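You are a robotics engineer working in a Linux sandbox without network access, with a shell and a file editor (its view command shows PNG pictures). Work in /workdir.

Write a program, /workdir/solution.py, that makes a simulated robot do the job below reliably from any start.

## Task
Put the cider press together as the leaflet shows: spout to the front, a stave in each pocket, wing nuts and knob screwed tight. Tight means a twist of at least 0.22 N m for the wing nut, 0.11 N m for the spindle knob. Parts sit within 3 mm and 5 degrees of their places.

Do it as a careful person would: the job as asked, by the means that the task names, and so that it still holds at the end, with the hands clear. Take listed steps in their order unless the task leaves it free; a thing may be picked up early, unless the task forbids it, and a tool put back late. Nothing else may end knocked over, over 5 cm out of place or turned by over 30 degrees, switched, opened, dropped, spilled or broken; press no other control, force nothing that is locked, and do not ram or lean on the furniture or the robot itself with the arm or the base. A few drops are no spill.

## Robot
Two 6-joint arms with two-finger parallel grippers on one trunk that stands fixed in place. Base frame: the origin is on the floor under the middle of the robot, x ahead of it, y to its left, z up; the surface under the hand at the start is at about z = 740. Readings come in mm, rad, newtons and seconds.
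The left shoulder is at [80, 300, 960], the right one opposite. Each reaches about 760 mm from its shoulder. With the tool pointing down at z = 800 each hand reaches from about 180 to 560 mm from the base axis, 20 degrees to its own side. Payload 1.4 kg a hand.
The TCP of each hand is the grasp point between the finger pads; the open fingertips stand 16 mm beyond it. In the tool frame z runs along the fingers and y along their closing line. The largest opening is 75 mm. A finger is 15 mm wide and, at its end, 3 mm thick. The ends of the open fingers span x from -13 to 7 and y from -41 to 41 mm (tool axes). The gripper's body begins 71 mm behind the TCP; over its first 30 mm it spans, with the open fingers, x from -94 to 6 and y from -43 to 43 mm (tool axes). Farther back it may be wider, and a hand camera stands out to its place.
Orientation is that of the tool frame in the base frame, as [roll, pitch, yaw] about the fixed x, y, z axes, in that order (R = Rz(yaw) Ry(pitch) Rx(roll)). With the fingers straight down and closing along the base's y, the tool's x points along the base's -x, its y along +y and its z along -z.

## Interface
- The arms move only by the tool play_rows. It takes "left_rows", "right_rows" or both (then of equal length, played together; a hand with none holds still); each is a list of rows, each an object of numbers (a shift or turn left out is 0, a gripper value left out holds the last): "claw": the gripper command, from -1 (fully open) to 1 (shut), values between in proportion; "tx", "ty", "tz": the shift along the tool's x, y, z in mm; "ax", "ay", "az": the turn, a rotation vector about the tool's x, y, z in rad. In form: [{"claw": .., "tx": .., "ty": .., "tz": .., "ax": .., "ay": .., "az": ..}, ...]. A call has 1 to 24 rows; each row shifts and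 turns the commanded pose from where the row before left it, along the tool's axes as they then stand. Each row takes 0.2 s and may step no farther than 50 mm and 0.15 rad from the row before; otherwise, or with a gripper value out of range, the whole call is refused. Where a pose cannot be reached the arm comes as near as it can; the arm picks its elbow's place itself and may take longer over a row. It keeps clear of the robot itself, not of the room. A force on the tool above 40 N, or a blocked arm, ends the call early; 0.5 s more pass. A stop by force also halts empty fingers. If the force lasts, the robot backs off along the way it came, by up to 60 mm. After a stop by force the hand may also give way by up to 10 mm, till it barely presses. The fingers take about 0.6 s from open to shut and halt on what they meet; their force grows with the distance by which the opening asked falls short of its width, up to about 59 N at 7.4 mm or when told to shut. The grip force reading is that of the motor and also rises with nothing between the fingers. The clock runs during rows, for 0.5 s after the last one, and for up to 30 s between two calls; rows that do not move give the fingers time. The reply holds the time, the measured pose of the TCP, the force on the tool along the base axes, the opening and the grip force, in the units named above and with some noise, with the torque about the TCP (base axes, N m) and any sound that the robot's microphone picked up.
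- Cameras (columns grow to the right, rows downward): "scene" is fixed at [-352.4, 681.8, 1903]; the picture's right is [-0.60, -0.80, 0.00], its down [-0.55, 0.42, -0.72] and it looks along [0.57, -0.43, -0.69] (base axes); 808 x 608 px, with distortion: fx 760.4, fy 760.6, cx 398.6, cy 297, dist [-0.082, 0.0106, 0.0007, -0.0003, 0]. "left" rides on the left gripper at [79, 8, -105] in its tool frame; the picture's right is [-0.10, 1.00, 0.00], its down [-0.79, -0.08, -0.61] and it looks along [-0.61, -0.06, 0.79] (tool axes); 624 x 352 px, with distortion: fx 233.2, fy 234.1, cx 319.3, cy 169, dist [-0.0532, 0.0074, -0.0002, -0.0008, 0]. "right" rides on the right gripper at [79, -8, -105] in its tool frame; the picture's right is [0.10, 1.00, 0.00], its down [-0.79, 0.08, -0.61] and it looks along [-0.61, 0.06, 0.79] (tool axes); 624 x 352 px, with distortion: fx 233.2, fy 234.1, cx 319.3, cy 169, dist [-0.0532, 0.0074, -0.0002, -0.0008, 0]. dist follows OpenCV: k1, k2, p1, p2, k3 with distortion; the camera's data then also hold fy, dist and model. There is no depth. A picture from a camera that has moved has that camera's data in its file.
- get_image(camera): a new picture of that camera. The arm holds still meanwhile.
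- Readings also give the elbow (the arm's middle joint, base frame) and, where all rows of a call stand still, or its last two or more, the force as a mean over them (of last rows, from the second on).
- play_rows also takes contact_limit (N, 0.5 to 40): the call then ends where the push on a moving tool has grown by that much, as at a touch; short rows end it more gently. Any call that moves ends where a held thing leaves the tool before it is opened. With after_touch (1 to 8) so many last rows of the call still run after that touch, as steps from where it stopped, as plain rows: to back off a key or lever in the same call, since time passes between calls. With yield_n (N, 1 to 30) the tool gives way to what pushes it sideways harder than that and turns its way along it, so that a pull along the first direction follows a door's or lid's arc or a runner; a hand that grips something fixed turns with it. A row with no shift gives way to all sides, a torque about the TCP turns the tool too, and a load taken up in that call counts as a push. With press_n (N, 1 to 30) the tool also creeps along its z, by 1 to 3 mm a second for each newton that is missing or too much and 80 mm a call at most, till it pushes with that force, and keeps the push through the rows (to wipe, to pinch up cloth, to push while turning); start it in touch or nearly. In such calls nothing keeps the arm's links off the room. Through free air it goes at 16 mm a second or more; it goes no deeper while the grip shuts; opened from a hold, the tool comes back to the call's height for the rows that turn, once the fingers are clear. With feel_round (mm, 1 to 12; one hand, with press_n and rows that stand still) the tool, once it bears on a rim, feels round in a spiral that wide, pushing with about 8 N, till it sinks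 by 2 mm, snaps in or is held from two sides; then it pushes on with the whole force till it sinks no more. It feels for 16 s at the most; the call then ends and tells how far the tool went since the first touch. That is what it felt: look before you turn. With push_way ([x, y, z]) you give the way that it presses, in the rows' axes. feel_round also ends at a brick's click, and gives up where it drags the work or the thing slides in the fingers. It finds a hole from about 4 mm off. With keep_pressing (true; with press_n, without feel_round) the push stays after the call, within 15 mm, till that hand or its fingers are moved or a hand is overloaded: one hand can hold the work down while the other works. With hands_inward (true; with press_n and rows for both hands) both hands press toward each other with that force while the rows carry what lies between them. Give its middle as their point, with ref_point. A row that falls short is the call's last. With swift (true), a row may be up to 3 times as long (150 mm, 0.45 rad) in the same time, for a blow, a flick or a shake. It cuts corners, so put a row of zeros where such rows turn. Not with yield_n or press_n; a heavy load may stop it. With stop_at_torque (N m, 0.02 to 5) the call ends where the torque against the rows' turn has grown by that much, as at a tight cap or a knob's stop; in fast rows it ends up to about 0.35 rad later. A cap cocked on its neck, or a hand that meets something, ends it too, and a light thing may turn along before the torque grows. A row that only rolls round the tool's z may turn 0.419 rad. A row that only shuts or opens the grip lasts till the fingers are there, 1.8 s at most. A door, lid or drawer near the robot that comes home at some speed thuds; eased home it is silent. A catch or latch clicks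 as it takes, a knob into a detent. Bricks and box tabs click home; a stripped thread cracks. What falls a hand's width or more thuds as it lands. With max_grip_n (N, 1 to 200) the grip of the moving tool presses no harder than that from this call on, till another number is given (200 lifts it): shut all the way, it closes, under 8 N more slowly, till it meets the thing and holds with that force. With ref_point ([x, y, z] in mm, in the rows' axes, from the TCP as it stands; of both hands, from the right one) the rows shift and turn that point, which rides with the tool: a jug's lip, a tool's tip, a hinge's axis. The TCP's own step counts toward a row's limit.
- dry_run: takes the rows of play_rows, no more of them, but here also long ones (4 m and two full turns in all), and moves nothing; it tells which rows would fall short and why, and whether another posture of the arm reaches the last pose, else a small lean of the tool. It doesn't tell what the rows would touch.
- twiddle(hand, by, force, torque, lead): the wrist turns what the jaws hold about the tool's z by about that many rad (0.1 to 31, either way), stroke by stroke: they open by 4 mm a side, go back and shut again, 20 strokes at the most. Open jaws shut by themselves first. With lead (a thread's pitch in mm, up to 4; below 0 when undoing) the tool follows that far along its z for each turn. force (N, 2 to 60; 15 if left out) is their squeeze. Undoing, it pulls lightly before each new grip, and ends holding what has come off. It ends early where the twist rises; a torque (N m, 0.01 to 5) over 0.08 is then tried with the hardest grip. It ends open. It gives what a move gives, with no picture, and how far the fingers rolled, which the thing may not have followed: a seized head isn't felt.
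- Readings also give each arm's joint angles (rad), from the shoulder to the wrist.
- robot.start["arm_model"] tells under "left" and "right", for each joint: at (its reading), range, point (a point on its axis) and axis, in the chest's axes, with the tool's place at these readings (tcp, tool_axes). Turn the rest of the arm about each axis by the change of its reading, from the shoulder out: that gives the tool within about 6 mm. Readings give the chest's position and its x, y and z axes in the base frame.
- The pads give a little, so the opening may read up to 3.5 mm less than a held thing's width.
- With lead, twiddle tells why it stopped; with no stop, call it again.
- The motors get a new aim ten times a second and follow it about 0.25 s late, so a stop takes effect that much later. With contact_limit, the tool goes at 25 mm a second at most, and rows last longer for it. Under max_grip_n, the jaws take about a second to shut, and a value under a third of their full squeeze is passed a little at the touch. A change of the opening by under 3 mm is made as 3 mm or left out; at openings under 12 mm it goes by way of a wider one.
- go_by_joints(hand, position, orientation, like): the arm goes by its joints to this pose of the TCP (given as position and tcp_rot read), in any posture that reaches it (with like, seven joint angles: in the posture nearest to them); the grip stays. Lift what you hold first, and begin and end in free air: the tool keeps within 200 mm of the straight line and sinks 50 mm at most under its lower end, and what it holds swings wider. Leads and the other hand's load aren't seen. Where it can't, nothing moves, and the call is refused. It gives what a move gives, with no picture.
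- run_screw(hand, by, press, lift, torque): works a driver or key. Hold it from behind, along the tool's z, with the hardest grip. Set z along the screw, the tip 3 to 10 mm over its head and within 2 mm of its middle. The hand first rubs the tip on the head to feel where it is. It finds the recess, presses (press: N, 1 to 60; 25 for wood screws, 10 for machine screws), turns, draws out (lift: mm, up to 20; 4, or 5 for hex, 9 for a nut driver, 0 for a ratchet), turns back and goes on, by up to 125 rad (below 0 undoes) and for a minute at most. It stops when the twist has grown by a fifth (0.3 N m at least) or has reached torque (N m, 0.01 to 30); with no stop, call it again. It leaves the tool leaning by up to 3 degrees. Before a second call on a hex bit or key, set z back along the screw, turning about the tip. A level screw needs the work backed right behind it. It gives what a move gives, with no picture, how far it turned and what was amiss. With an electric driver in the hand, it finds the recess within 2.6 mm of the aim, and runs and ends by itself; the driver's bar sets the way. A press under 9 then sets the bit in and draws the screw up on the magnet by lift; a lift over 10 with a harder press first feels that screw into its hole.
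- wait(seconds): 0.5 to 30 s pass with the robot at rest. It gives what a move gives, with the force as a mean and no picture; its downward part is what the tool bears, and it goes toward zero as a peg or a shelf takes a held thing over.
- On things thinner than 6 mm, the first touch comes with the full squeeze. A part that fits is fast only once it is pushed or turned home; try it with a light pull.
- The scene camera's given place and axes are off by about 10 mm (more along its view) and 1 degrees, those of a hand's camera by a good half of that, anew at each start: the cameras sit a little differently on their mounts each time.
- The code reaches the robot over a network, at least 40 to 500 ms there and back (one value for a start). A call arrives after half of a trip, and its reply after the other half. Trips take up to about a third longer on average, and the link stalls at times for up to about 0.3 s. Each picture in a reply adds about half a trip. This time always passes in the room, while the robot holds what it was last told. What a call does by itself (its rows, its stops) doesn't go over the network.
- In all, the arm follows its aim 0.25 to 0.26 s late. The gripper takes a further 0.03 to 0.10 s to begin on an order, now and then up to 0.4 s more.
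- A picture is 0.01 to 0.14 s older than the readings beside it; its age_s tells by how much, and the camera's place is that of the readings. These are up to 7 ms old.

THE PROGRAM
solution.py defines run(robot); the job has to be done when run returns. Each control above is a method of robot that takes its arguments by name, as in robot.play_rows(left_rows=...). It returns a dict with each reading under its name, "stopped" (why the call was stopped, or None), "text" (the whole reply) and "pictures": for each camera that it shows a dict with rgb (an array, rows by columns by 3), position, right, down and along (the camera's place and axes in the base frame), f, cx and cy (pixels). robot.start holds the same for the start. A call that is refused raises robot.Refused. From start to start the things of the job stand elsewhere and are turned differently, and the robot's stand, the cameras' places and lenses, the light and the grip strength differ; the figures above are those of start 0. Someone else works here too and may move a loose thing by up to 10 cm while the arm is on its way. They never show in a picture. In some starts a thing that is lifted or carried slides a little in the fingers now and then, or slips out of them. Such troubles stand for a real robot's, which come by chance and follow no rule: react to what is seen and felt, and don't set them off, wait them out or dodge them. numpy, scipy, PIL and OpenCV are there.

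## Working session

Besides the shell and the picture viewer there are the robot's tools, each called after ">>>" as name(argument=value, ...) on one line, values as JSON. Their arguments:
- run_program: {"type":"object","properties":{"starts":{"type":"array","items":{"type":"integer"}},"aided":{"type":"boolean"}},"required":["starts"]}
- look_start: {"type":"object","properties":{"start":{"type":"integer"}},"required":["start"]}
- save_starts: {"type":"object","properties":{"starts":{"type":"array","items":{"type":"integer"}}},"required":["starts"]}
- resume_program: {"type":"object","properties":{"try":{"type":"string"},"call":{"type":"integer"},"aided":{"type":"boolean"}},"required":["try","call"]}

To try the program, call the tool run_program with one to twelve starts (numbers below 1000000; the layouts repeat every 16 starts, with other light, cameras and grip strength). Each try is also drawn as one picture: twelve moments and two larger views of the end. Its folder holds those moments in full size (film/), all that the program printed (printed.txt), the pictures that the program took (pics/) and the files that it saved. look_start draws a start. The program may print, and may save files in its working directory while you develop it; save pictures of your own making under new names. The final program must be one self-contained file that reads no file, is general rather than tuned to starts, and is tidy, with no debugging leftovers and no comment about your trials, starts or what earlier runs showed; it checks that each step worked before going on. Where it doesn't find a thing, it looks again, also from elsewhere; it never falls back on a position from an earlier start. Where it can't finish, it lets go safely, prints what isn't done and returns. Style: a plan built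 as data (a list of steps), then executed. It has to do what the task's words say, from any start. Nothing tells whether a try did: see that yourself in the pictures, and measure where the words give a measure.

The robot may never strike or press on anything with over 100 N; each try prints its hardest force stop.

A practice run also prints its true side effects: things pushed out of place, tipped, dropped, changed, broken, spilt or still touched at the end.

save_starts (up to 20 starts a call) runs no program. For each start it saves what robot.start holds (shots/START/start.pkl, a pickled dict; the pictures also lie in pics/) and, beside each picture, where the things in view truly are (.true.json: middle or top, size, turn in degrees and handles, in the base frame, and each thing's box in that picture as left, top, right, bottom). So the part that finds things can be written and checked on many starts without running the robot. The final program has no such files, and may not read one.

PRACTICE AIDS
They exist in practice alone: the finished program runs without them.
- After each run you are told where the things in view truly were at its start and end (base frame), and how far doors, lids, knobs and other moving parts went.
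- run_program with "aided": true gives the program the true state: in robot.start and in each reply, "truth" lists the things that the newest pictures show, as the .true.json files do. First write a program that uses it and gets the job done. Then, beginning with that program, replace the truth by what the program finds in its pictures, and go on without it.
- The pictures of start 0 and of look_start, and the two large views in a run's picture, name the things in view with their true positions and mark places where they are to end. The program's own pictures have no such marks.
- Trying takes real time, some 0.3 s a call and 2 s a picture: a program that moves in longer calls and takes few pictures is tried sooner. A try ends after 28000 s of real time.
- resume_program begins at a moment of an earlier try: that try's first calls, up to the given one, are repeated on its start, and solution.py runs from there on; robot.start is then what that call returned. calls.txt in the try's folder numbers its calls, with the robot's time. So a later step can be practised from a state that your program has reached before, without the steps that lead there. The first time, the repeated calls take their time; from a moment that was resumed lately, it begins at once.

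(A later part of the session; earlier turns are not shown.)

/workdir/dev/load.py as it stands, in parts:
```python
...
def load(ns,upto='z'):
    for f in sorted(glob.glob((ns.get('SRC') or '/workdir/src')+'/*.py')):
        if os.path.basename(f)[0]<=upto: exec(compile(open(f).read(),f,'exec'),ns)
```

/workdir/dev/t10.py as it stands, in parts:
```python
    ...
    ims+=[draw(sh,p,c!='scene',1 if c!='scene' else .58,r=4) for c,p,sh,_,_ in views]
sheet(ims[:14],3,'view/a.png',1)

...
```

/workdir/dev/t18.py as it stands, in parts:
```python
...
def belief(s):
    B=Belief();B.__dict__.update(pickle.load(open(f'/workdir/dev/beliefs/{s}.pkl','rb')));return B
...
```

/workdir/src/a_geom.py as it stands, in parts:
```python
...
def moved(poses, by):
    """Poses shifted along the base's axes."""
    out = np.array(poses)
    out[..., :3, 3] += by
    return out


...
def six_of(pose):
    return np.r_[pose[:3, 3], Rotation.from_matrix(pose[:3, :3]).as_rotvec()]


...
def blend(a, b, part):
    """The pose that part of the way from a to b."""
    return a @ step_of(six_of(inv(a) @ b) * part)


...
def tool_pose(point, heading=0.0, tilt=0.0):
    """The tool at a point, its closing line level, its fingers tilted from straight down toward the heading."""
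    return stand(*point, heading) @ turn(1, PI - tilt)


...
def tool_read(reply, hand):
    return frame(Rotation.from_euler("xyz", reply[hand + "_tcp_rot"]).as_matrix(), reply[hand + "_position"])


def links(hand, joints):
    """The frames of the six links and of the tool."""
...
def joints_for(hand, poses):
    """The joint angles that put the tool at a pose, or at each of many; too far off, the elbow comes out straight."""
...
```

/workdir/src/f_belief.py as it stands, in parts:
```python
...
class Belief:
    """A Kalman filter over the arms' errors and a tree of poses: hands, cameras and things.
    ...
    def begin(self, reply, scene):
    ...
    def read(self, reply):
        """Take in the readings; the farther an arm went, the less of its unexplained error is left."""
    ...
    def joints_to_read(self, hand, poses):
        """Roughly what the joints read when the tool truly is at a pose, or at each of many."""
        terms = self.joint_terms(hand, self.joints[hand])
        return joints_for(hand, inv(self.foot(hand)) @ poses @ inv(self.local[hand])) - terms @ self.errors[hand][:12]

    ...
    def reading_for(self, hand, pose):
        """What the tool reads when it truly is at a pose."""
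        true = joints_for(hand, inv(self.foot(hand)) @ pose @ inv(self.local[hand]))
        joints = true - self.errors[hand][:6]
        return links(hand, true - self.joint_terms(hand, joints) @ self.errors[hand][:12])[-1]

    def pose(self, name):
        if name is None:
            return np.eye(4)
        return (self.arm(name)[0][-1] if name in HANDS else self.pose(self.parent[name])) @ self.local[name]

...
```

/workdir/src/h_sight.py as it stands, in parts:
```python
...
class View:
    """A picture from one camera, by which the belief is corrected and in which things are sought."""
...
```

```bash
cd /workdir; cat > src/l_arms.py <<'E'
# ---------------------------------------------------------------- moving the arms

# How far each joint trails its aim for friction.
DEADBAND = np.array([0.13, 0.25, 0.15, 0.17, 0.17, 0.15]) * DEG
ROW_MM, ROW_RAD, MOST_ROWS = 32.0, 0.11, 24


class Mishap(Exception):
    """Something went otherwise than planned; a new look and a new try may mend it."""


class Arms:
    """The robot's controls, with the belief kept up to date."""

    def __init__(self, robot):
        self.robot, self.reply, self.belief = robot, robot.start, Belief()
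        self.belief.begin(self.reply, self.reply["pictures"]["scene"])
        self.aim = {hand: tool_read(self.reply, hand) for hand in HANDS}
        self.sag = {hand: np.zeros(6) for hand in HANDS}

    def view(self, camera):
        return View(self.belief, camera, self.robot.get_image(camera=camera)["pictures"][camera])

    def play(self, hand, aims, opening=None, **options):
        """Command the tool through some poses; the answer says whether it got through them."""
        rows = [dict(zip(("tx", "ty", "tz", "ax", "ay", "az"), six_of(inv(a) @ b).tolist()))
                for a, b in zip([self.aim[hand], *aims], aims)]
        if opening is not None:
            rows[0]["claw"] = float(np.clip(1 - 2 * opening / FULL_OPENING, -1, 1))
        for k in range(0, len(rows), MOST_ROWS):
            self.reply = self.robot.play_rows(**{hand + "_rows": rows[k:k + MOST_ROWS]}, **options)
            self.belief.read(self.reply)
            if self.reply["stopped"] or "out of reach" in self.reply["text"]:
                self.aim[hand] = tool_read(self.reply, hand)
                return False
        self.aim[hand] = aims[-1]
        return True

    def drive(self, hand, joints, opening=None, **options):
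        """Take the joints through some readings, leading each by its friction."""
        went = np.diff(np.r_[[self.belief.joints[hand]], joints], axis=0)
        lead = DEADBAND * np.clip(went / (0.05 * DEG), -1, 1)
        return self.play(hand, list(links(hand, joints + lead + self.sag[hand])[-1]), opening, **options)

    def note_sag(self, hand):
        """In free air, learn how far the joints hang off their aims; an empty hand's aim is taken anew."""
        joints = self.belief.joints[hand]
        lag = joints_for(hand, self.aim[hand]) - joints - self.sag[hand]
        self.sag[hand] += lag - np.clip(lag, -DEADBAND, DEADBAND)

    def follow(self, hand, postures, opening=None):
        """Go by the joints through some postures, halting briefly at each."""
        joints = []
        for start, end in zip([self.belief.joints[hand], *postures], postures):
            tools = links(hand, np.linspace(start, end, 9))[-1]
            rows = 8 * np.max([gap(a, b) for a, b in zip(tools, tools[1:])], 0) / (ROW_MM, ROW_RAD)
            part = np.linspace(0, 1, math.ceil(rows.max() * 1.15) + 2)[1:, None]
            joints += list(start + (end - start) * (part - 0.15 * np.sin(2 * PI * part) / (2 * PI)))
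        done = self.drive(hand, np.array(joints), opening)
        self.note_sag(hand)
        return done

    def steer(self, hand, pose, pace=ROW_MM, opening=None, **options):
        """Go straight to where the tool truly is at a pose."""
        start, end = tool_read(self.reply, hand), self.belief.reading_for(hand, pose)
        far, angle = gap(start, end)
        count = max(math.ceil(far / pace), math.ceil(angle / ROW_RAD), 1)
        tools = np.array([blend(start, end, (k + 1) / count) for k in range(count)])
        return self.drive(hand, joints_for(hand, tools), opening, **options)
E
cat > dev/build.py <<'E'
import glob,sys
def build(out='/workdir/dev/built.py'):
    parts=[open(f).read().strip('\n') for f in sorted(glob.glob('/workdir/src/*.py'))]
    open(out,'w').write('\n\n\n'.join(parts)+'\n')
if __name__=='__main__': build(*sys.argv[1:])
E
python dev/build.py
cat > solution.py <<'E'
import sys;sys.path.insert(0,'/workdir/dev')
from built import *
import pickle
np.set_printoptions(precision=2,suppress=True,linewidth=170)
def run(robot):
    A=Arms(robot);B=A.belief;rng=np.random.default_rng(1);log=[]
    for h in HANDS:
      for p,hd,t in (((330,300,900),0,10),((480,330,930),-20*SIDE[h],40)):
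        T0=tool_pose(np.array(p)*(1,SIDE[h],1),hd*DEG,t*DEG)
        A.follow(h,[B.joints_to_read(h,T0)])
        for k in range(3):
            T=moved(T0,rng.normal(size=3)*4);out=[]
            for i in range(5):
                q0=B.joints[h].copy();a0=joints_for(h,A.aim[h]);g=joints_for(h,B.reading_for(h,T))
                A.steer(h,T);log.append((h,q0,a0,g,joints_for(h,A.aim[h]),B.joints[h].copy()));A.note_sag(h)
                out.append('%.2f/%.2f'%(gap(B.pose(h),T)[0],gap(B.pose(h),T)[1]/DEG))
            print(h,out,A.sag[h]/DEG)
    pickle.dump(log,open('log.pkl','wb'))
E
```

```text
(no output)
```

>>> run_program(starts=[0])

```text
start 0: the program ran to its end; ended at 70 s after 64 calls; force stops 0; side effects: none; picture: runs/011_start0/film.png
truly, at the start (base frame, mm): juice pan middle [364.0, -302.0, 752.0], turned 85.0 degrees; oak stave middle [307.0, 337.0, 796.0], turned -96.0 degrees; oak stave middle [303.0, 303.0, 796.0], turned -96.0 degrees; oak stave middle [300.0, 269.0, 796.0], turned -96.0 degrees; oak stave middle [296.0, 235.0, 796.0], turned -96.0 degrees; oak stave middle [293.0, 201.0, 796.0], turned -96.0 degrees; oak stave middle [371.0, 313.0, 796.0], turned -96.0 degrees; oak stave middle [367.0, 279.0, 796.0], turned -96.0 degrees; oak stave middle [364.0, 245.0, 796.0], turned -96.0 degrees; oak stave middle [360.0, 211.0, 796.0], turned -96.0 degrees; basket hoop middle [613.0, 237.0, 750.0], turned 102.0 degrees; pressing plate middle [519.0, 449.0, 790.0], turned 140.0 degrees; press yoke middle [679.0, 59.0, 792.0], turned -178.0 degrees; post washer middle [309.0, 16.0, 755.0], turned -79.0 degrees; post washer middle [319.0, -35.0, 755.0], turned -79.0 degrees; hand wheel middle [545.0, -217.0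, 746.0], turned -88.0 degrees
truly, at the end (base frame, mm): juice pan middle [364.0, -302.0, 752.0], turned 85.0 degrees; oak stave middle [307.0, 337.0, 796.0], turned -96.0 degrees; oak stave middle [303.0, 303.0, 796.0], turned -96.0 degrees; oak stave middle [300.0, 269.0, 796.0], turned -96.0 degrees; oak stave middle [296.0, 235.0, 796.0], turned -96.0 degrees; oak stave middle [293.0, 201.0, 796.0], turned -96.0 degrees; oak stave middle [371.0, 313.0, 796.0], turned -96.0 degrees; oak stave middle [367.0, 279.0, 796.0], turned -96.0 degrees; oak stave middle [364.0, 245.0, 796.0], turned -96.0 degrees; oak stave middle [360.0, 211.0, 796.0], turned -96.0 degrees; basket hoop middle [613.0, 237.0, 750.0], turned 102.0 degrees; pressing plate middle [519.0, 449.0, 790.0], turned 140.0 degrees; press yoke middle [679.0, 59.0, 792.0], turned -178.0 degrees; post washer middle [309.0, 16.0, 755.0], turned -79.0 degrees; post washer middle [319.0, -35.0, 755.0], turned -79.0 degrees; hand wheel middle [545.0, -217.0, 746.0], turned -88.0 degrees
left ['1.88/0.12', '1.82/0.23', '1.31/0.22', '0.93/0.17', '0.53/0.16'] [-0.15 -0.18  0.12 -0.01 -0.08 -0.16]
left ['0.59/0.06', '0.90/0.14', '0.59/0.22', '1.69/0.41', '1.03/0.43'] [ 0.25 -0.18  0.   -0.01  0.03  0.03]
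left ['1.80/0.22', '0.27/0.28', '0.44/0.13', '0.68/0.19', '0.93/0.33'] [ 0.05 -0.19  0.15 -0.23 -0.15  0.04]
left ['1.37/0.36', '0.56/0.37', '0.55/0.12', '0.54/0.11', '0.96/0.18'] [ 0.01 -0.19  0.17 -0.16  0.02 -0.01]
left ['1.12/0.22', '2.91/0.49', '0.34/0.13', '0.58/0.17', '0.98/0.18'] [-0.18 -0.07  0.07 -0.23 -0.01 -0.22]
left ['1.05/0.14', '0.65/0.21', '0.36/0.21', '0.37/0.46', '0.34/0.12'] [-0.11 -0.08 -0.09  0.07 -0.07 -0.09]
right ['1.04/0.24', '2.26/0.52', '1.58/0.45', '0.69/0.23', '0.47/0.36'] [-0.04 -0.03  0.11  0.06  0.   -0.18]
right ['2.27/0.53', '1.11/0.43', '0.95/0.17', '1.28/0.36', '1.12/0.18'] [-0.17 -0.16  0.12  0.07 -0.07 -0.11]
right ['1.50/0.09', '1.16/0.08', '1.10/0.32', '0.63/0.25', '0.34/0.05'] [-0.16 -0.14 -0.1   0.25 -0.07 -0.24]
right ['2.17/0.24', '0.98/0.21', '0.45/0.22', '0.45/0.22', '0.51/0.36'] [-0.03  0.1  -0.4   0.32 -0.01 -0.14]
right ['1.20/0.34', '1.10/0.21', '1.25/0.14', '1.05/0.29', '1.14/0.44'] [-0.04  0.02  0.07 -0.26 -0.01  0.02]
right ['1.13/0.34', '0.49/0.17', '1.43/0.13', '1.36/0.28', '1.02/0.32'] [-0.09  0.16 -0.26  0.1  -0.09 -0.1 ]
```

```bash
cd /workdir; python - <<'E'
import pickle,numpy as np
np.set_printoptions(precision=2,suppress=True,linewidth=170)
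L=pickle.load(open('runs/011_start0/log.pkl','rb'));D=np.pi/180
for j in (0,1,2,3):
    print('joint',j,'(cmd change, moved, lag after, goal err)')
    print(' '.join('[%.2f %.2f %.2f]'%((a1-a0)[j]/D,(q1-q0)[j]/D,(a1-q1)[j]/D) for h,q0,a0,g,a1,q1 in L[:30]))
import matplotlib;matplotlib.use('Agg');import matplotlib.pyplot as P
f,ax=P.subplots(2,3,figsize=(13,7))
for j,a in enumerate(ax.flat):
    a.plot([(a1-q0)[j]/D for h,q0,a0,g,a1,q1 in L],[(q1-q0)[j]/D for h,q0,a0,g,a1,q1 in L],'.');a.set_xlim(-.8,.8);a.set_ylim(-.6,.6);a.grid()
P.tight_layout();P.savefig('view/a.png',dpi=70)
E
```

```text
joint 0 (cmd change, moved, lag after, goal err)
[0.69 0.79 -0.28] [-0.36 -0.36 -0.28] [-0.16 -0.29 -0.15] [0.26 0.19 -0.09] [0.15 0.09 -0.03] [0.09 0.05 0.01] [0.00 -0.14 0.15] [0.06 0.00 0.22] [0.06 -0.10 0.38] [0.11 0.36 0.13] [-0.37 -0.26 0.03] [-0.25 -0.20 -0.03] [-0.05 -0.10 0.01] [0.24 0.24 0.01] [-0.05 0.04 -0.08] [-0.24 -0.10 0.01] [-0.03 0.10 -0.12] [-0.01 -0.08 -0.06] [-0.02 0.04 -0.12] [0.01 -0.11 0.00] [-0.10 0.21 -0.31] [-0.12 -0.30 -0.12] [0.03 0.01 -0.10] [0.00 0.04 -0.13] [0.01 -0.04 -0.08] [-0.03 -0.05 -0.06] [0.08 0.23 -0.20] [0.03 -0.07 -0.10] [-0.02 0.04 -0.16] [0.01 -0.17 0.02]
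joint 1 (cmd change, moved, lag after, goal err)
[0.61 0.10 0.06] [-0.19 -0.04 -0.09] [0.18 0.01 0.07] [-0.03 0.06 -0.02] [-0.32 -0.03 -0.32] [-1.55 -1.32 -0.55] [-0.12 -0.36 -0.30] [0.50 0.13 0.07] [0.12 0.26 -0.07] [-0.50 -0.55 -0.02] [1.18 0.69 0.46] [0.39 0.61 0.24] [-0.50 -0.04 -0.22] [-0.18 0.05 -0.44] [-0.22 -0.38 -0.28] [-0.10 -0.04 -0.02] [0.15 0.10 0.02] [-0.44 -0.10 -0.32] [0.44 0.10 0.02] [-0.47 -0.12 -0.33] [-0.65 -0.58 -0.40] [0.45 0.06 -0.00] [-0.29 -0.09 -0.21] [0.34 -0.05 0.18] [0.12 0.25 0.04] [1.07 0.97 0.15] [-0.40 0.01 -0.26] [-0.06 0.07 -0.38] [-0.11 -0.31 -0.18] [0.50 0.15 0.17]
joint 2 (cmd change, moved, lag after, goal err)
[-0.76 -0.32 -0.20] [-0.14 -0.37 0.03] [0.30 0.06 0.27] [0.17 0.20 0.24] [-0.22 -0.06 0.09] [1.62 1.33 0.37] [0.10 0.16 0.31] [-0.30 -0.03 0.05] [0.06 0.07 0.03] [-0.10 0.08 -0.15] [-0.80 -0.48 -0.47] [-0.33 -0.58 -0.22] [0.30 0.04 0.04] [0.21 -0.05 0.30] [0.26 0.28 0.29] [-0.67 -0.41 0.05] [0.28 0.00 0.32] [0.01 0.05 0.28] [-0.15 0.08 0.05] [-0.12 -0.21 0.14] [2.02 1.76 0.40] [0.07 0.38 0.09] [-0.31 -0.20 -0.02] [-0.11 -0.05 -0.08] [-0.06 -0.30 0.16] [-1.48 -1.08 -0.24] [-0.16 -0.34 -0.06] [0.30 -0.01 0.25] [0.19 0.68 -0.24] [-0.49 -0.50 -0.23]
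joint 3 (cmd change, moved, lag after, goal err)
[0.55 0.22 0.19] [-0.09 0.17 -0.07] [-0.24 -0.13 -0.18] [0.06 -0.09 -0.03] [0.26 0.21 0.02] [-0.29 -0.13 -0.14] [0.29 0.09 0.06] [-0.29 -0.15 -0.08] [0.34 0.24 0.02] [-0.34 -0.33 0.01] [0.28 0.07 0.23] [0.06 0.32 -0.03] [-0.34 -0.12 -0.25] [-0.14 0.00 -0.40] [-0.14 -0.30 -0.25] [0.30 -0.10 -0.22] [0.13 0.21 -0.31] [-0.34 -0.16 -0.49] [0.34 -0.16 0.01] [0.24 0.42 -0.18] [-1.45 -1.35 -0.28] [0.34 0.16 -0.10] [-0.34 -0.18 -0.25] [0.34 0.15 -0.06] [-0.34 -0.00 -0.40] [0.67 0.11 0.17] [0.22 0.47 -0.08] [-0.34 0.02 -0.44] [-0.27 -0.95 0.24] [0.68 0.71 0.21]Traceback (most recent call last):
  File "<stdin>", line 7, in <module>
ModuleNotFoundError: No module named 'matplotlib'
```

View /workdir/view/a.png

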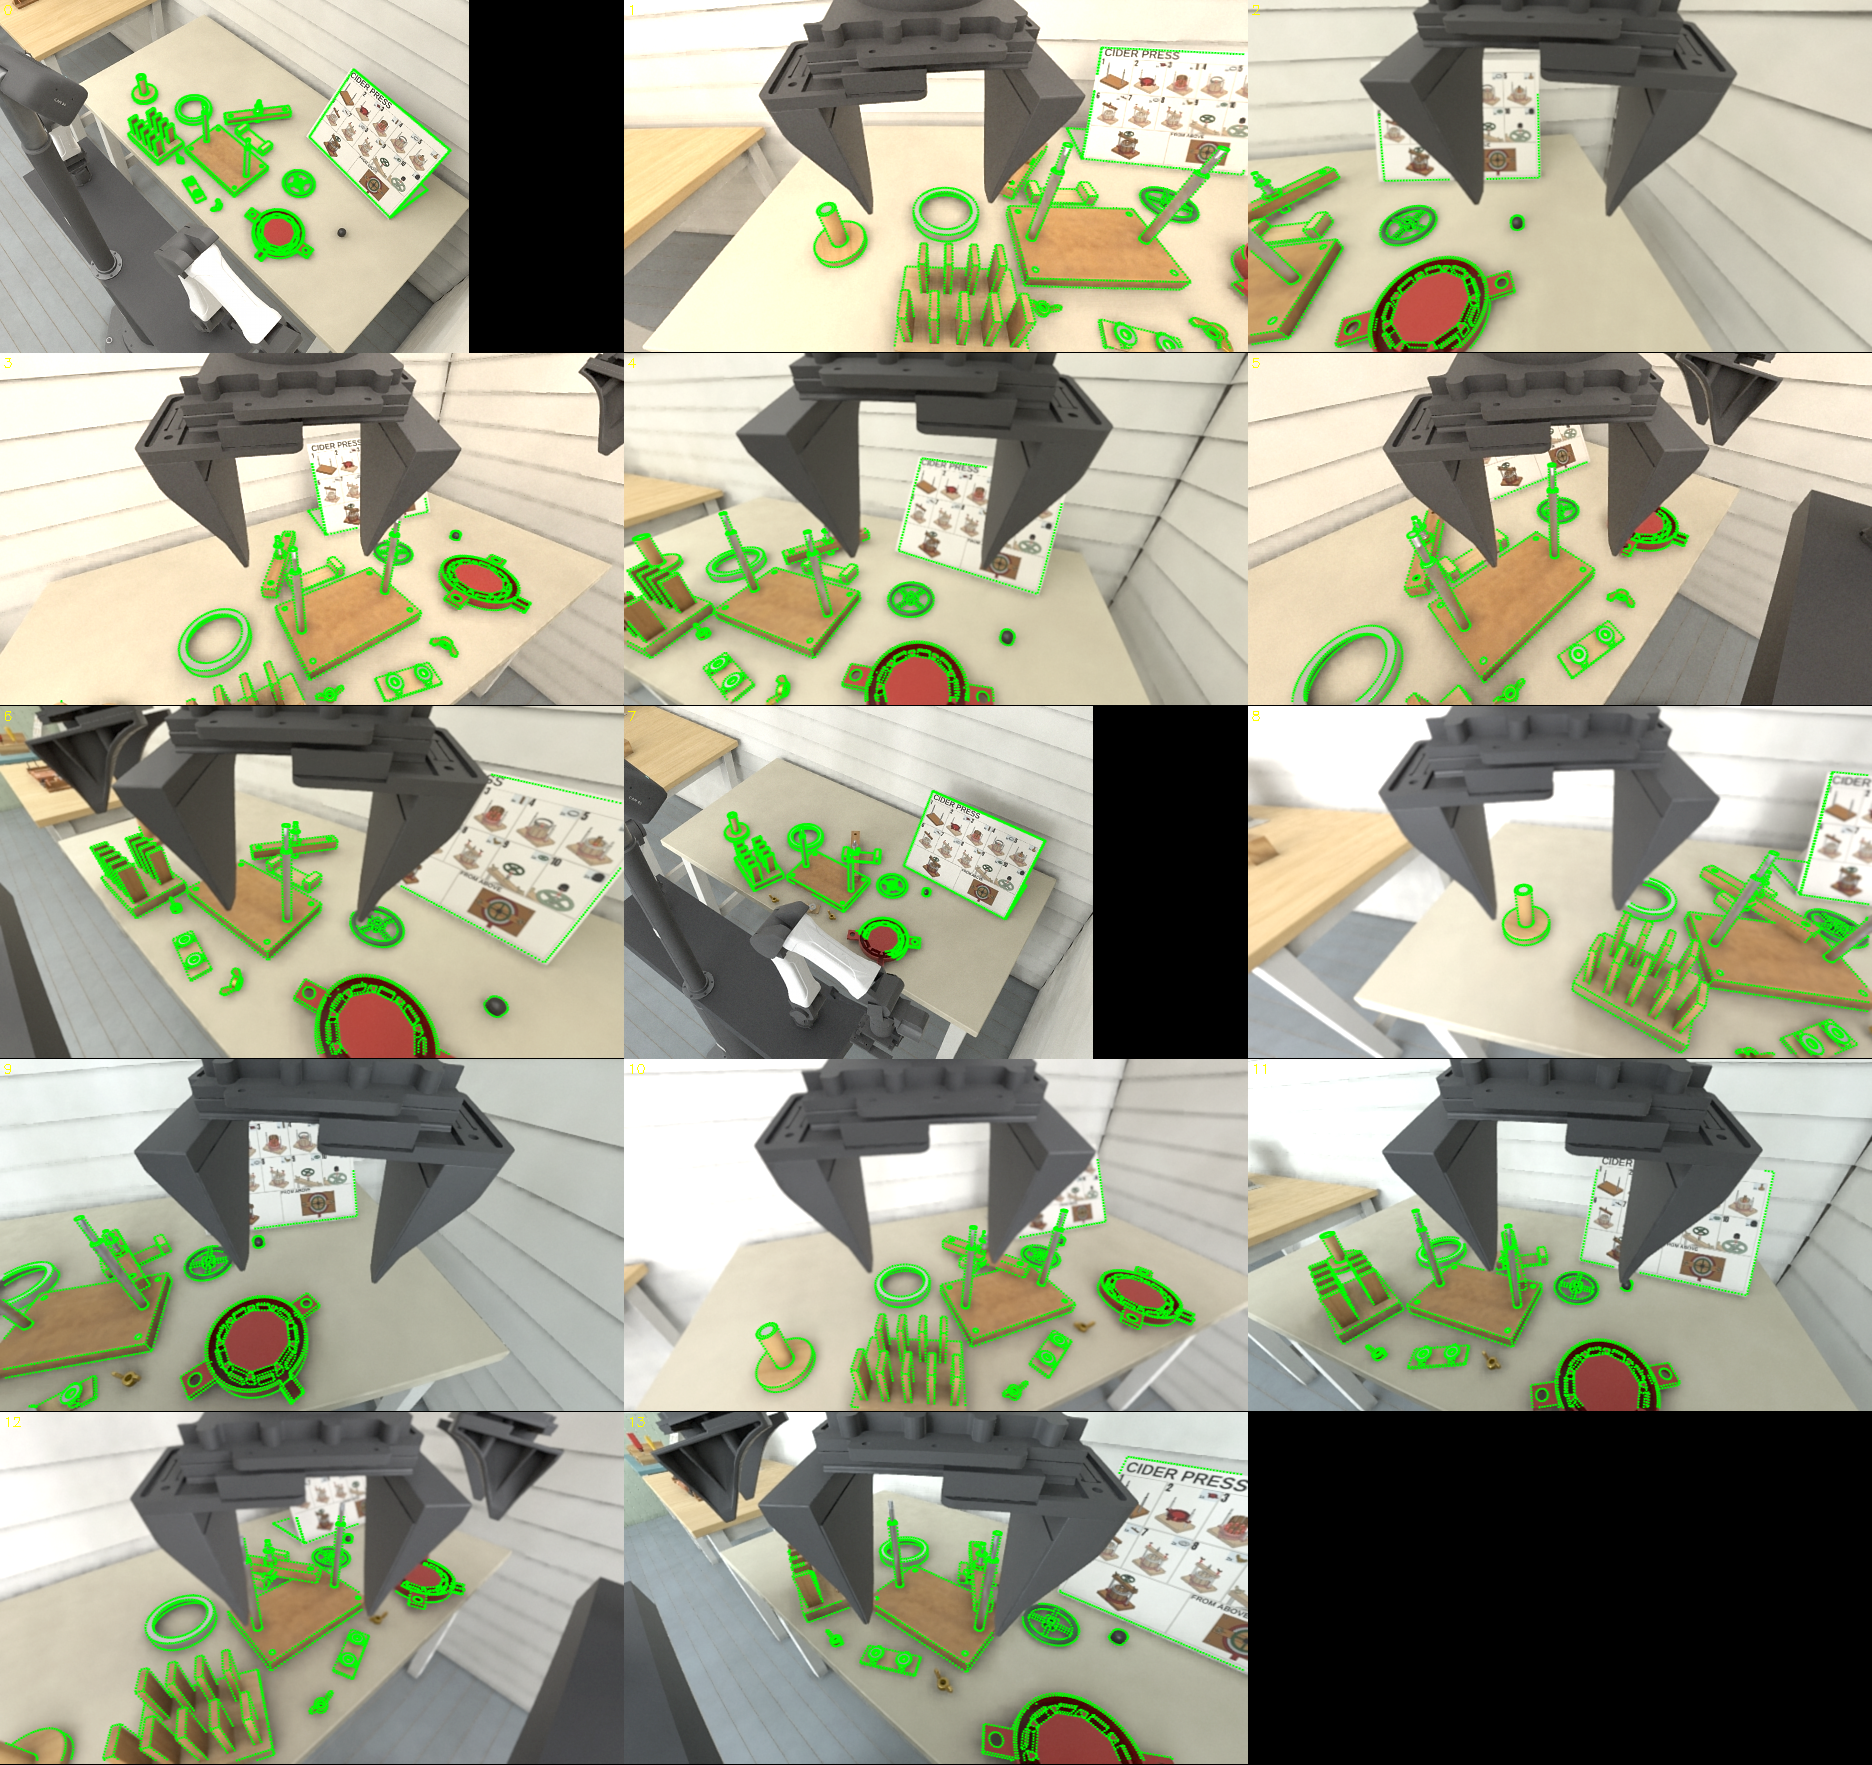

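```bash
cd /workdir; cat > solution.py <<'E'
import sys;sys.path.insert(0,'/workdir/dev')
from built import *
import pickle
np.set_printoptions(precision=2,suppress=True,linewidth=170)
def run(robot):
    A=Arms(robot);B=A.belief;h='left'
    T0=tool_pose((450,300,900),0,0.4);A.follow(h,[B.joints_to_read(h,T0)])
    def test(tag,rows,n=7,**k):
        out=[];t0=A.reply['time_s']
        for i in range(n):
            r=robot.play_rows(left_rows=rows(i),**k);A.reply=r;out.append(np.r_[r['left_position'],joints_for(h,tool_read(r,h))/DEG])
        out=np.array(out);print(tag,'sd',out.std(0),'x',out[:,0],'y',out[:,1],'%.1fs'%((r['time_s']-t0)/n),r['stopped'])
    test('zero',lambda i:[dict(tx=0)])
    test('tiny',lambda i:[dict(tx=0.01*(-1)**i)])
    test('tiny x6',lambda i:[dict(tx=0.01*(-1)**i)]*6)
    test('there and back',lambda i:[dict(tz=-8),dict(tz=0),dict(tz=8)])
    test('back slow',lambda i:[dict(tz=-8)]+[dict(tz=1)]*8)
    test('back + still',lambda i:[dict(tz=-8),dict(tz=0),dict(tz=8)]+[dict(tz=0)]*4)
    test('contact',lambda i:[dict(tz=-8),dict(tz=0),dict(tz=8)],contact_limit=30)
    test('yield',lambda i:[dict(tz=-8),dict(tz=0),dict(tz=8)],yield_n=30)
    test('swift',lambda i:[dict(tz=-8),dict(tz=0),dict(tz=8)],swift=True)
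    test('torque',lambda i:[dict(tz=-8,az=.01),dict(tz=0),dict(tz=8,az=-.01)],stop_at_torque=4)
E
```

```text
(no output)
```

>>> run_program(starts=[0])

```text
start 0: the program ran to its end; ended at 116 s after 71 calls; force stops 0; side effects: none; picture: runs/012_start0/film.png
truly, at the start (base frame, mm): juice pan middle [364.0, -302.0, 752.0], turned 85.0 degrees; oak stave middle [307.0, 337.0, 796.0], turned -96.0 degrees; oak stave middle [303.0, 303.0, 796.0], turned -96.0 degrees; oak stave middle [300.0, 269.0, 796.0], turned -96.0 degrees; oak stave middle [296.0, 235.0, 796.0], turned -96.0 degrees; oak stave middle [293.0, 201.0, 796.0], turned -96.0 degrees; oak stave middle [371.0, 313.0, 796.0], turned -96.0 degrees; oak stave middle [367.0, 279.0, 796.0], turned -96.0 degrees; oak stave middle [364.0, 245.0, 796.0], turned -96.0 degrees; oak stave middle [360.0, 211.0, 796.0], turned -96.0 degrees; basket hoop middle [613.0, 237.0, 750.0], turned 102.0 degrees; pressing plate middle [519.0, 449.0, 790.0], turned 140.0 degrees; press yoke middle [679.0, 59.0, 792.0], turned -178.0 degrees; post washer middle [309.0, 16.0, 755.0], turned -79.0 degrees; post washer middle [319.0, -35.0, 755.0], turned -79.0 degrees; hand wheel middle [545.0, -217.0, 746.0], turned -88.0 degrees
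truly, at the end (base frame, mm): juice pan middle [364.0, -302.0, 752.0], turned 85.0 degrees; oak stave middle [307.0, 337.0, 796.0], turned -96.0 degrees; oak stave middle [303.0, 303.0, 796.0], turned -96.0 degrees; oak stave middle [300.0, 269.0, 796.0], turned -96.0 degrees; oak stave middle [296.0, 235.0, 796.0], turned -96.0 degrees; oak stave middle [293.0, 201.0, 796.0], turned -96.0 degrees; oak stave middle [371.0, 313.0, 796.0], turned -96.0 degrees; oak stave middle [367.0, 279.0, 796.0], turned -96.0 degrees; oak stave middle [364.0, 245.0, 796.0], turned -96.0 degrees; oak stave middle [360.0, 211.0, 796.0], turned -96.0 degrees; basket hoop middle [613.0, 237.0, 750.0], turned 102.0 degrees; pressing plate middle [519.0, 449.0, 790.0], turned 140.0 degrees; press yoke middle [679.0, 59.0, 792.0], turned -178.0 degrees; post washer middle [309.0, 16.0, 755.0], turned -79.0 degrees; post washer middle [319.0, -35.0, 755.0], turned -79.0 degrees; hand wheel middle [545.0, -217.0, 746.0], turned -88.0 degrees
zero sd [0.05 0.   0.   0.   0.01 0.01 0.   0.   0.  ] x [450.  450.  450.  450.  449.9 449.9 449.9] y [300.7 300.7 300.7 300.7 300.7 300.7 300.7] 1.0s None
tiny sd [0.05 0.05 0.   0.01 0.01 0.01 0.   0.   0.01] x [449.9 449.9 449.9 449.9 449.8 449.8 449.8] y [300.7 300.7 300.7 300.7 300.7 300.8 300.8] 1.0s None
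tiny x6 sd [0.05 0.   0.   0.   0.01 0.01 0.   0.   0.  ] x [449.8 449.8 449.8 449.7 449.7 449.7 449.7] y [300.8 300.8 300.8 300.8 300.8 300.8 300.8] 2.0s None
there and back sd [0.31 0.57 0.33 0.09 0.04 0.07 0.13 0.02 0.04] x [450.5 449.8 449.6 449.6 449.7 450.1 450.1] y [300.2 299.3 299.8 300.  301.2 300.3 300.7] 1.4s None
back slow sd [0.63 0.56 0.47 0.09 0.08 0.11 0.11 0.07 0.06] x [448.3 450.  449.9 450.3 450.2 449.6 449.9] y [300.6 300.5 300.  301.3 299.5 300.6 301. ] 2.6s None
back + still sd [0.4  0.24 0.64 0.04 0.14 0.09 0.1  0.05 0.02] x [450.1 450.5 449.7 449.9 450.5 451.  450.3] y [300.2 300.7 301.  300.6 300.8 300.4 300.6] 2.2s None
contact sd [0.56 0.27 0.55 0.04 0.15 0.16 0.13 0.01 0.03] x [450.4 451.2 451.2 450.5 450.1 450.2 449.5] y [301.1 300.9 300.8 300.5 300.4 300.7 300.3] 1.6s None
yield sd [0.2  0.49 0.2  0.09 0.06 0.06 0.07 0.06 0.04] x [449.2 449.6 449.2 449.6 449.7 449.4 449.2] y [299.7 300.6 301.3 300.5 300.5 301.2 300.5] 1.4s None
swift sd [0.42 0.38 0.26 0.08 0.09 0.09 0.09 0.07 0.06] x [449.  448.9 449.2 448.7 448.8 449.8 449.8] y [301.  301.  300.7 300.4 300.  300.6 301.2] 1.4s None
torque sd [0.55 0.56 0.44 0.07 0.09 0.08 0.12 0.1  0.1 ] x [449.3 449.7 449.4 449.  448.6 447.9 449.1] y [300.5 300.8 301.4 300.5 299.4 300.4 300.2] 1.4s None
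```

```bash
cd /workdir; cat > solution.py <<'E'
import sys;sys.path.insert(0,'/workdir/dev')
from built import *
import pickle
np.set_printoptions(precision=2,suppress=True,linewidth=170)
def run(robot):
    A=Arms(robot);B=A.belief;h='left'
    T0=tool_pose((450,300,900),0,0.4);A.follow(h,[B.joints_to_read(h,T0)])
    def test(tag,rows,n=7,**k):
        out=[];t0=A.reply['time_s']
        for i in range(n):
            r=robot.play_rows(left_rows=rows(i),**k);A.reply=r;out.append(np.r_[r['left_position'],joints_for(h,tool_read(r,h))/DEG])
        out=np.array(out);print(tag,'dy',np.diff(out[:,1]),'dz',np.diff(out[:,2]),'dx',np.diff(out[:,0]))
    for s,m in ((.05,1),(.1,1),(.2,1),(.4,1),(.8,1),(.02,20),(.05,20),(.1,10),(.2,10),(.4,5)):
        test(f'{s}x{m}',lambda i:[dict(tz=s)]*m)
    for s,m in ((.1,1),(.05,10)):
        test(f'y {s}x{m}',lambda i:[dict(ty=s)]*m,10)
E
```

```text
(no output)
```

>>> run_program(starts=[0])

```text
start 0: the program ran to its end; ended at 196 s after 91 calls; force stops 0; side effects: none; picture: runs/013_start0/film.png
truly, at the start (base frame, mm): juice pan middle [364.0, -302.0, 752.0], turned 85.0 degrees; oak stave middle [307.0, 337.0, 796.0], turned -96.0 degrees; oak stave middle [303.0, 303.0, 796.0], turned -96.0 degrees; oak stave middle [300.0, 269.0, 796.0], turned -96.0 degrees; oak stave middle [296.0, 235.0, 796.0], turned -96.0 degrees; oak stave middle [293.0, 201.0, 796.0], turned -96.0 degrees; oak stave middle [371.0, 313.0, 796.0], turned -96.0 degrees; oak stave middle [367.0, 279.0, 796.0], turned -96.0 degrees; oak stave middle [364.0, 245.0, 796.0], turned -96.0 degrees; oak stave middle [360.0, 211.0, 796.0], turned -96.0 degrees; basket hoop middle [613.0, 237.0, 750.0], turned 102.0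 degrees; pressing plate middle [519.0, 449.0, 790.0], turned 140.0 degrees; press yoke middle [679.0, 59.0, 792.0], turned -178.0 degrees; post washer middle [309.0, 16.0, 755.0], turned -79.0 degrees; post washer middle [319.0, -35.0, 755.0], turned -79.0 degrees; hand wheel middle [545.0, -217.0, 746.0], turned -88.0 degrees
truly, at the end (base frame, mm): juice pan middle [364.0, -302.0, 752.0], turned 85.0 degrees; oak stave middle [307.0, 337.0, 796.0], turned -96.0 degrees; oak stave middle [303.0, 303.0, 796.0], turned -96.0 degrees; oak stave middle [300.0, 269.0, 796.0], turned -96.0 degrees; oak stave middle [296.0, 235.0, 796.0], turned -96.0 degrees; oak stave middle [293.0, 201.0, 796.0], turned -96.0 degrees; oak stave middle [371.0, 313.0, 796.0], turned -96.0 degrees; oak stave middle [367.0, 279.0, 796.0], turned -96.0 degrees; oak stave middle [364.0, 245.0, 796.0], turned -96.0 degrees; oak stave middle [360.0, 211.0, 796.0], turned -96.0 degrees; basket hoop middle [613.0, 237.0, 750.0], turned 102.0 degrees; pressing plate middle [519.0, 449.0, 790.0], turned 140.0 degrees; press yoke middle [679.0, 59.0, 792.0], turned -178.0 degrees; post washer middle [309.0, 16.0, 755.0], turned -79.0 degrees; post washer middle [319.0, -35.0, 755.0], turned -79.0 degrees; hand wheel middle [545.0, -217.0, 746.0], turned -88.0 degrees
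0.05x1 dy [-0.1  0.1 -0.2  0.   0.  -0.2] dz [0. 0. 0. 0. 0. 0.] dx [0.  0.  0.  0.1 0.  0.7]
0.1x1 dy [0. 0. 0. 0. 0. 0.] dz [-0.1  0.   0.   0.   0.   0. ] dx [0. 0. 0. 0. 0. 0.]
0.2x1 dy [0.4 0.  0.  0.2 0.  0. ] dz [ 0.1 -0.1  0.  -0.3  0.   0. ] dx [ 0.   0.   0.   0.5  0.  -0.1]
0.4x1 dy [-1.3  1.4 -0.2  0.   0.1  0.3] dz [ 0.6 -0.2  0.  -1.   0.  -0.2] dx [0.6 0.  0.  0.6 0.  0.6]
0.8x1 dy [-0.3 -0.1 -0.1  0.8 -0.4 -0.1] dz [-0.7 -1.5  0.  -1.  -0.4 -1.8] dx [0.1 0.2 0.1 0.7 0.2 0. ]
0.02x20 dy [0.  0.  0.1 0.  0.  0. ] dz [ 0.  -0.1 -0.1  0.  -0.1  0. ] dx [0.  0.1 0.  0.  0.  0. ]
0.05x20 dy [-0.2  0.1  0.   0.4 -0.4  0.2] dz [-1.3 -1.6 -2.7 -1.8 -1.5 -2.3] dx [0.5 0.7 0.8 0.4 1.6 0. ]
0.1x10 dy [ 0.   0.   0.   0.1 -0.6  0.9] dz [-0.9 -0.8 -1.3 -0.4 -1.1 -0.8] dx [0.5 0.5 0.5 0.2 0.1 0.9]
0.2x10 dy [-0.1  0.5 -0.2  0.  -0.1  0.2] dz [-1.7 -1.9 -2.4 -2.4 -1.4 -2.1] dx [0.7 0.5 0.6 1.3 0.6 0.7]
0.4x5 dy [-1.   0.7  0.3 -0.9  0.7  0.2] dz [-2.8 -0.8 -2.8 -2.6 -2.  -0.8] dx [0.6 0.1 0.6 1.1 1.9 0. ]
y 0.1x1 dy [-0.6  0.5  0.5  0.   0.3  0.  -0.7  0.8 -0.8] dz [-0.9 -0.2 -0.2  0.   0.1  0.  -0.1  0.2  0.1] dx [0.5 0.  0.  0.  0.  0.  0.2 0.1 0. ]
y 0.05x10 dy [1.5 1.5 0.1 1.4 0.5 1.6 0.8 1.3 0.6] dz [ 0.  -0.1  0.   0.  -0.3  0.1  0.1 -0.2 -0.2] dx [ 0.   0.3 -0.1 -0.1 -0.3  0.  -0.1  0.1  0.3]
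```

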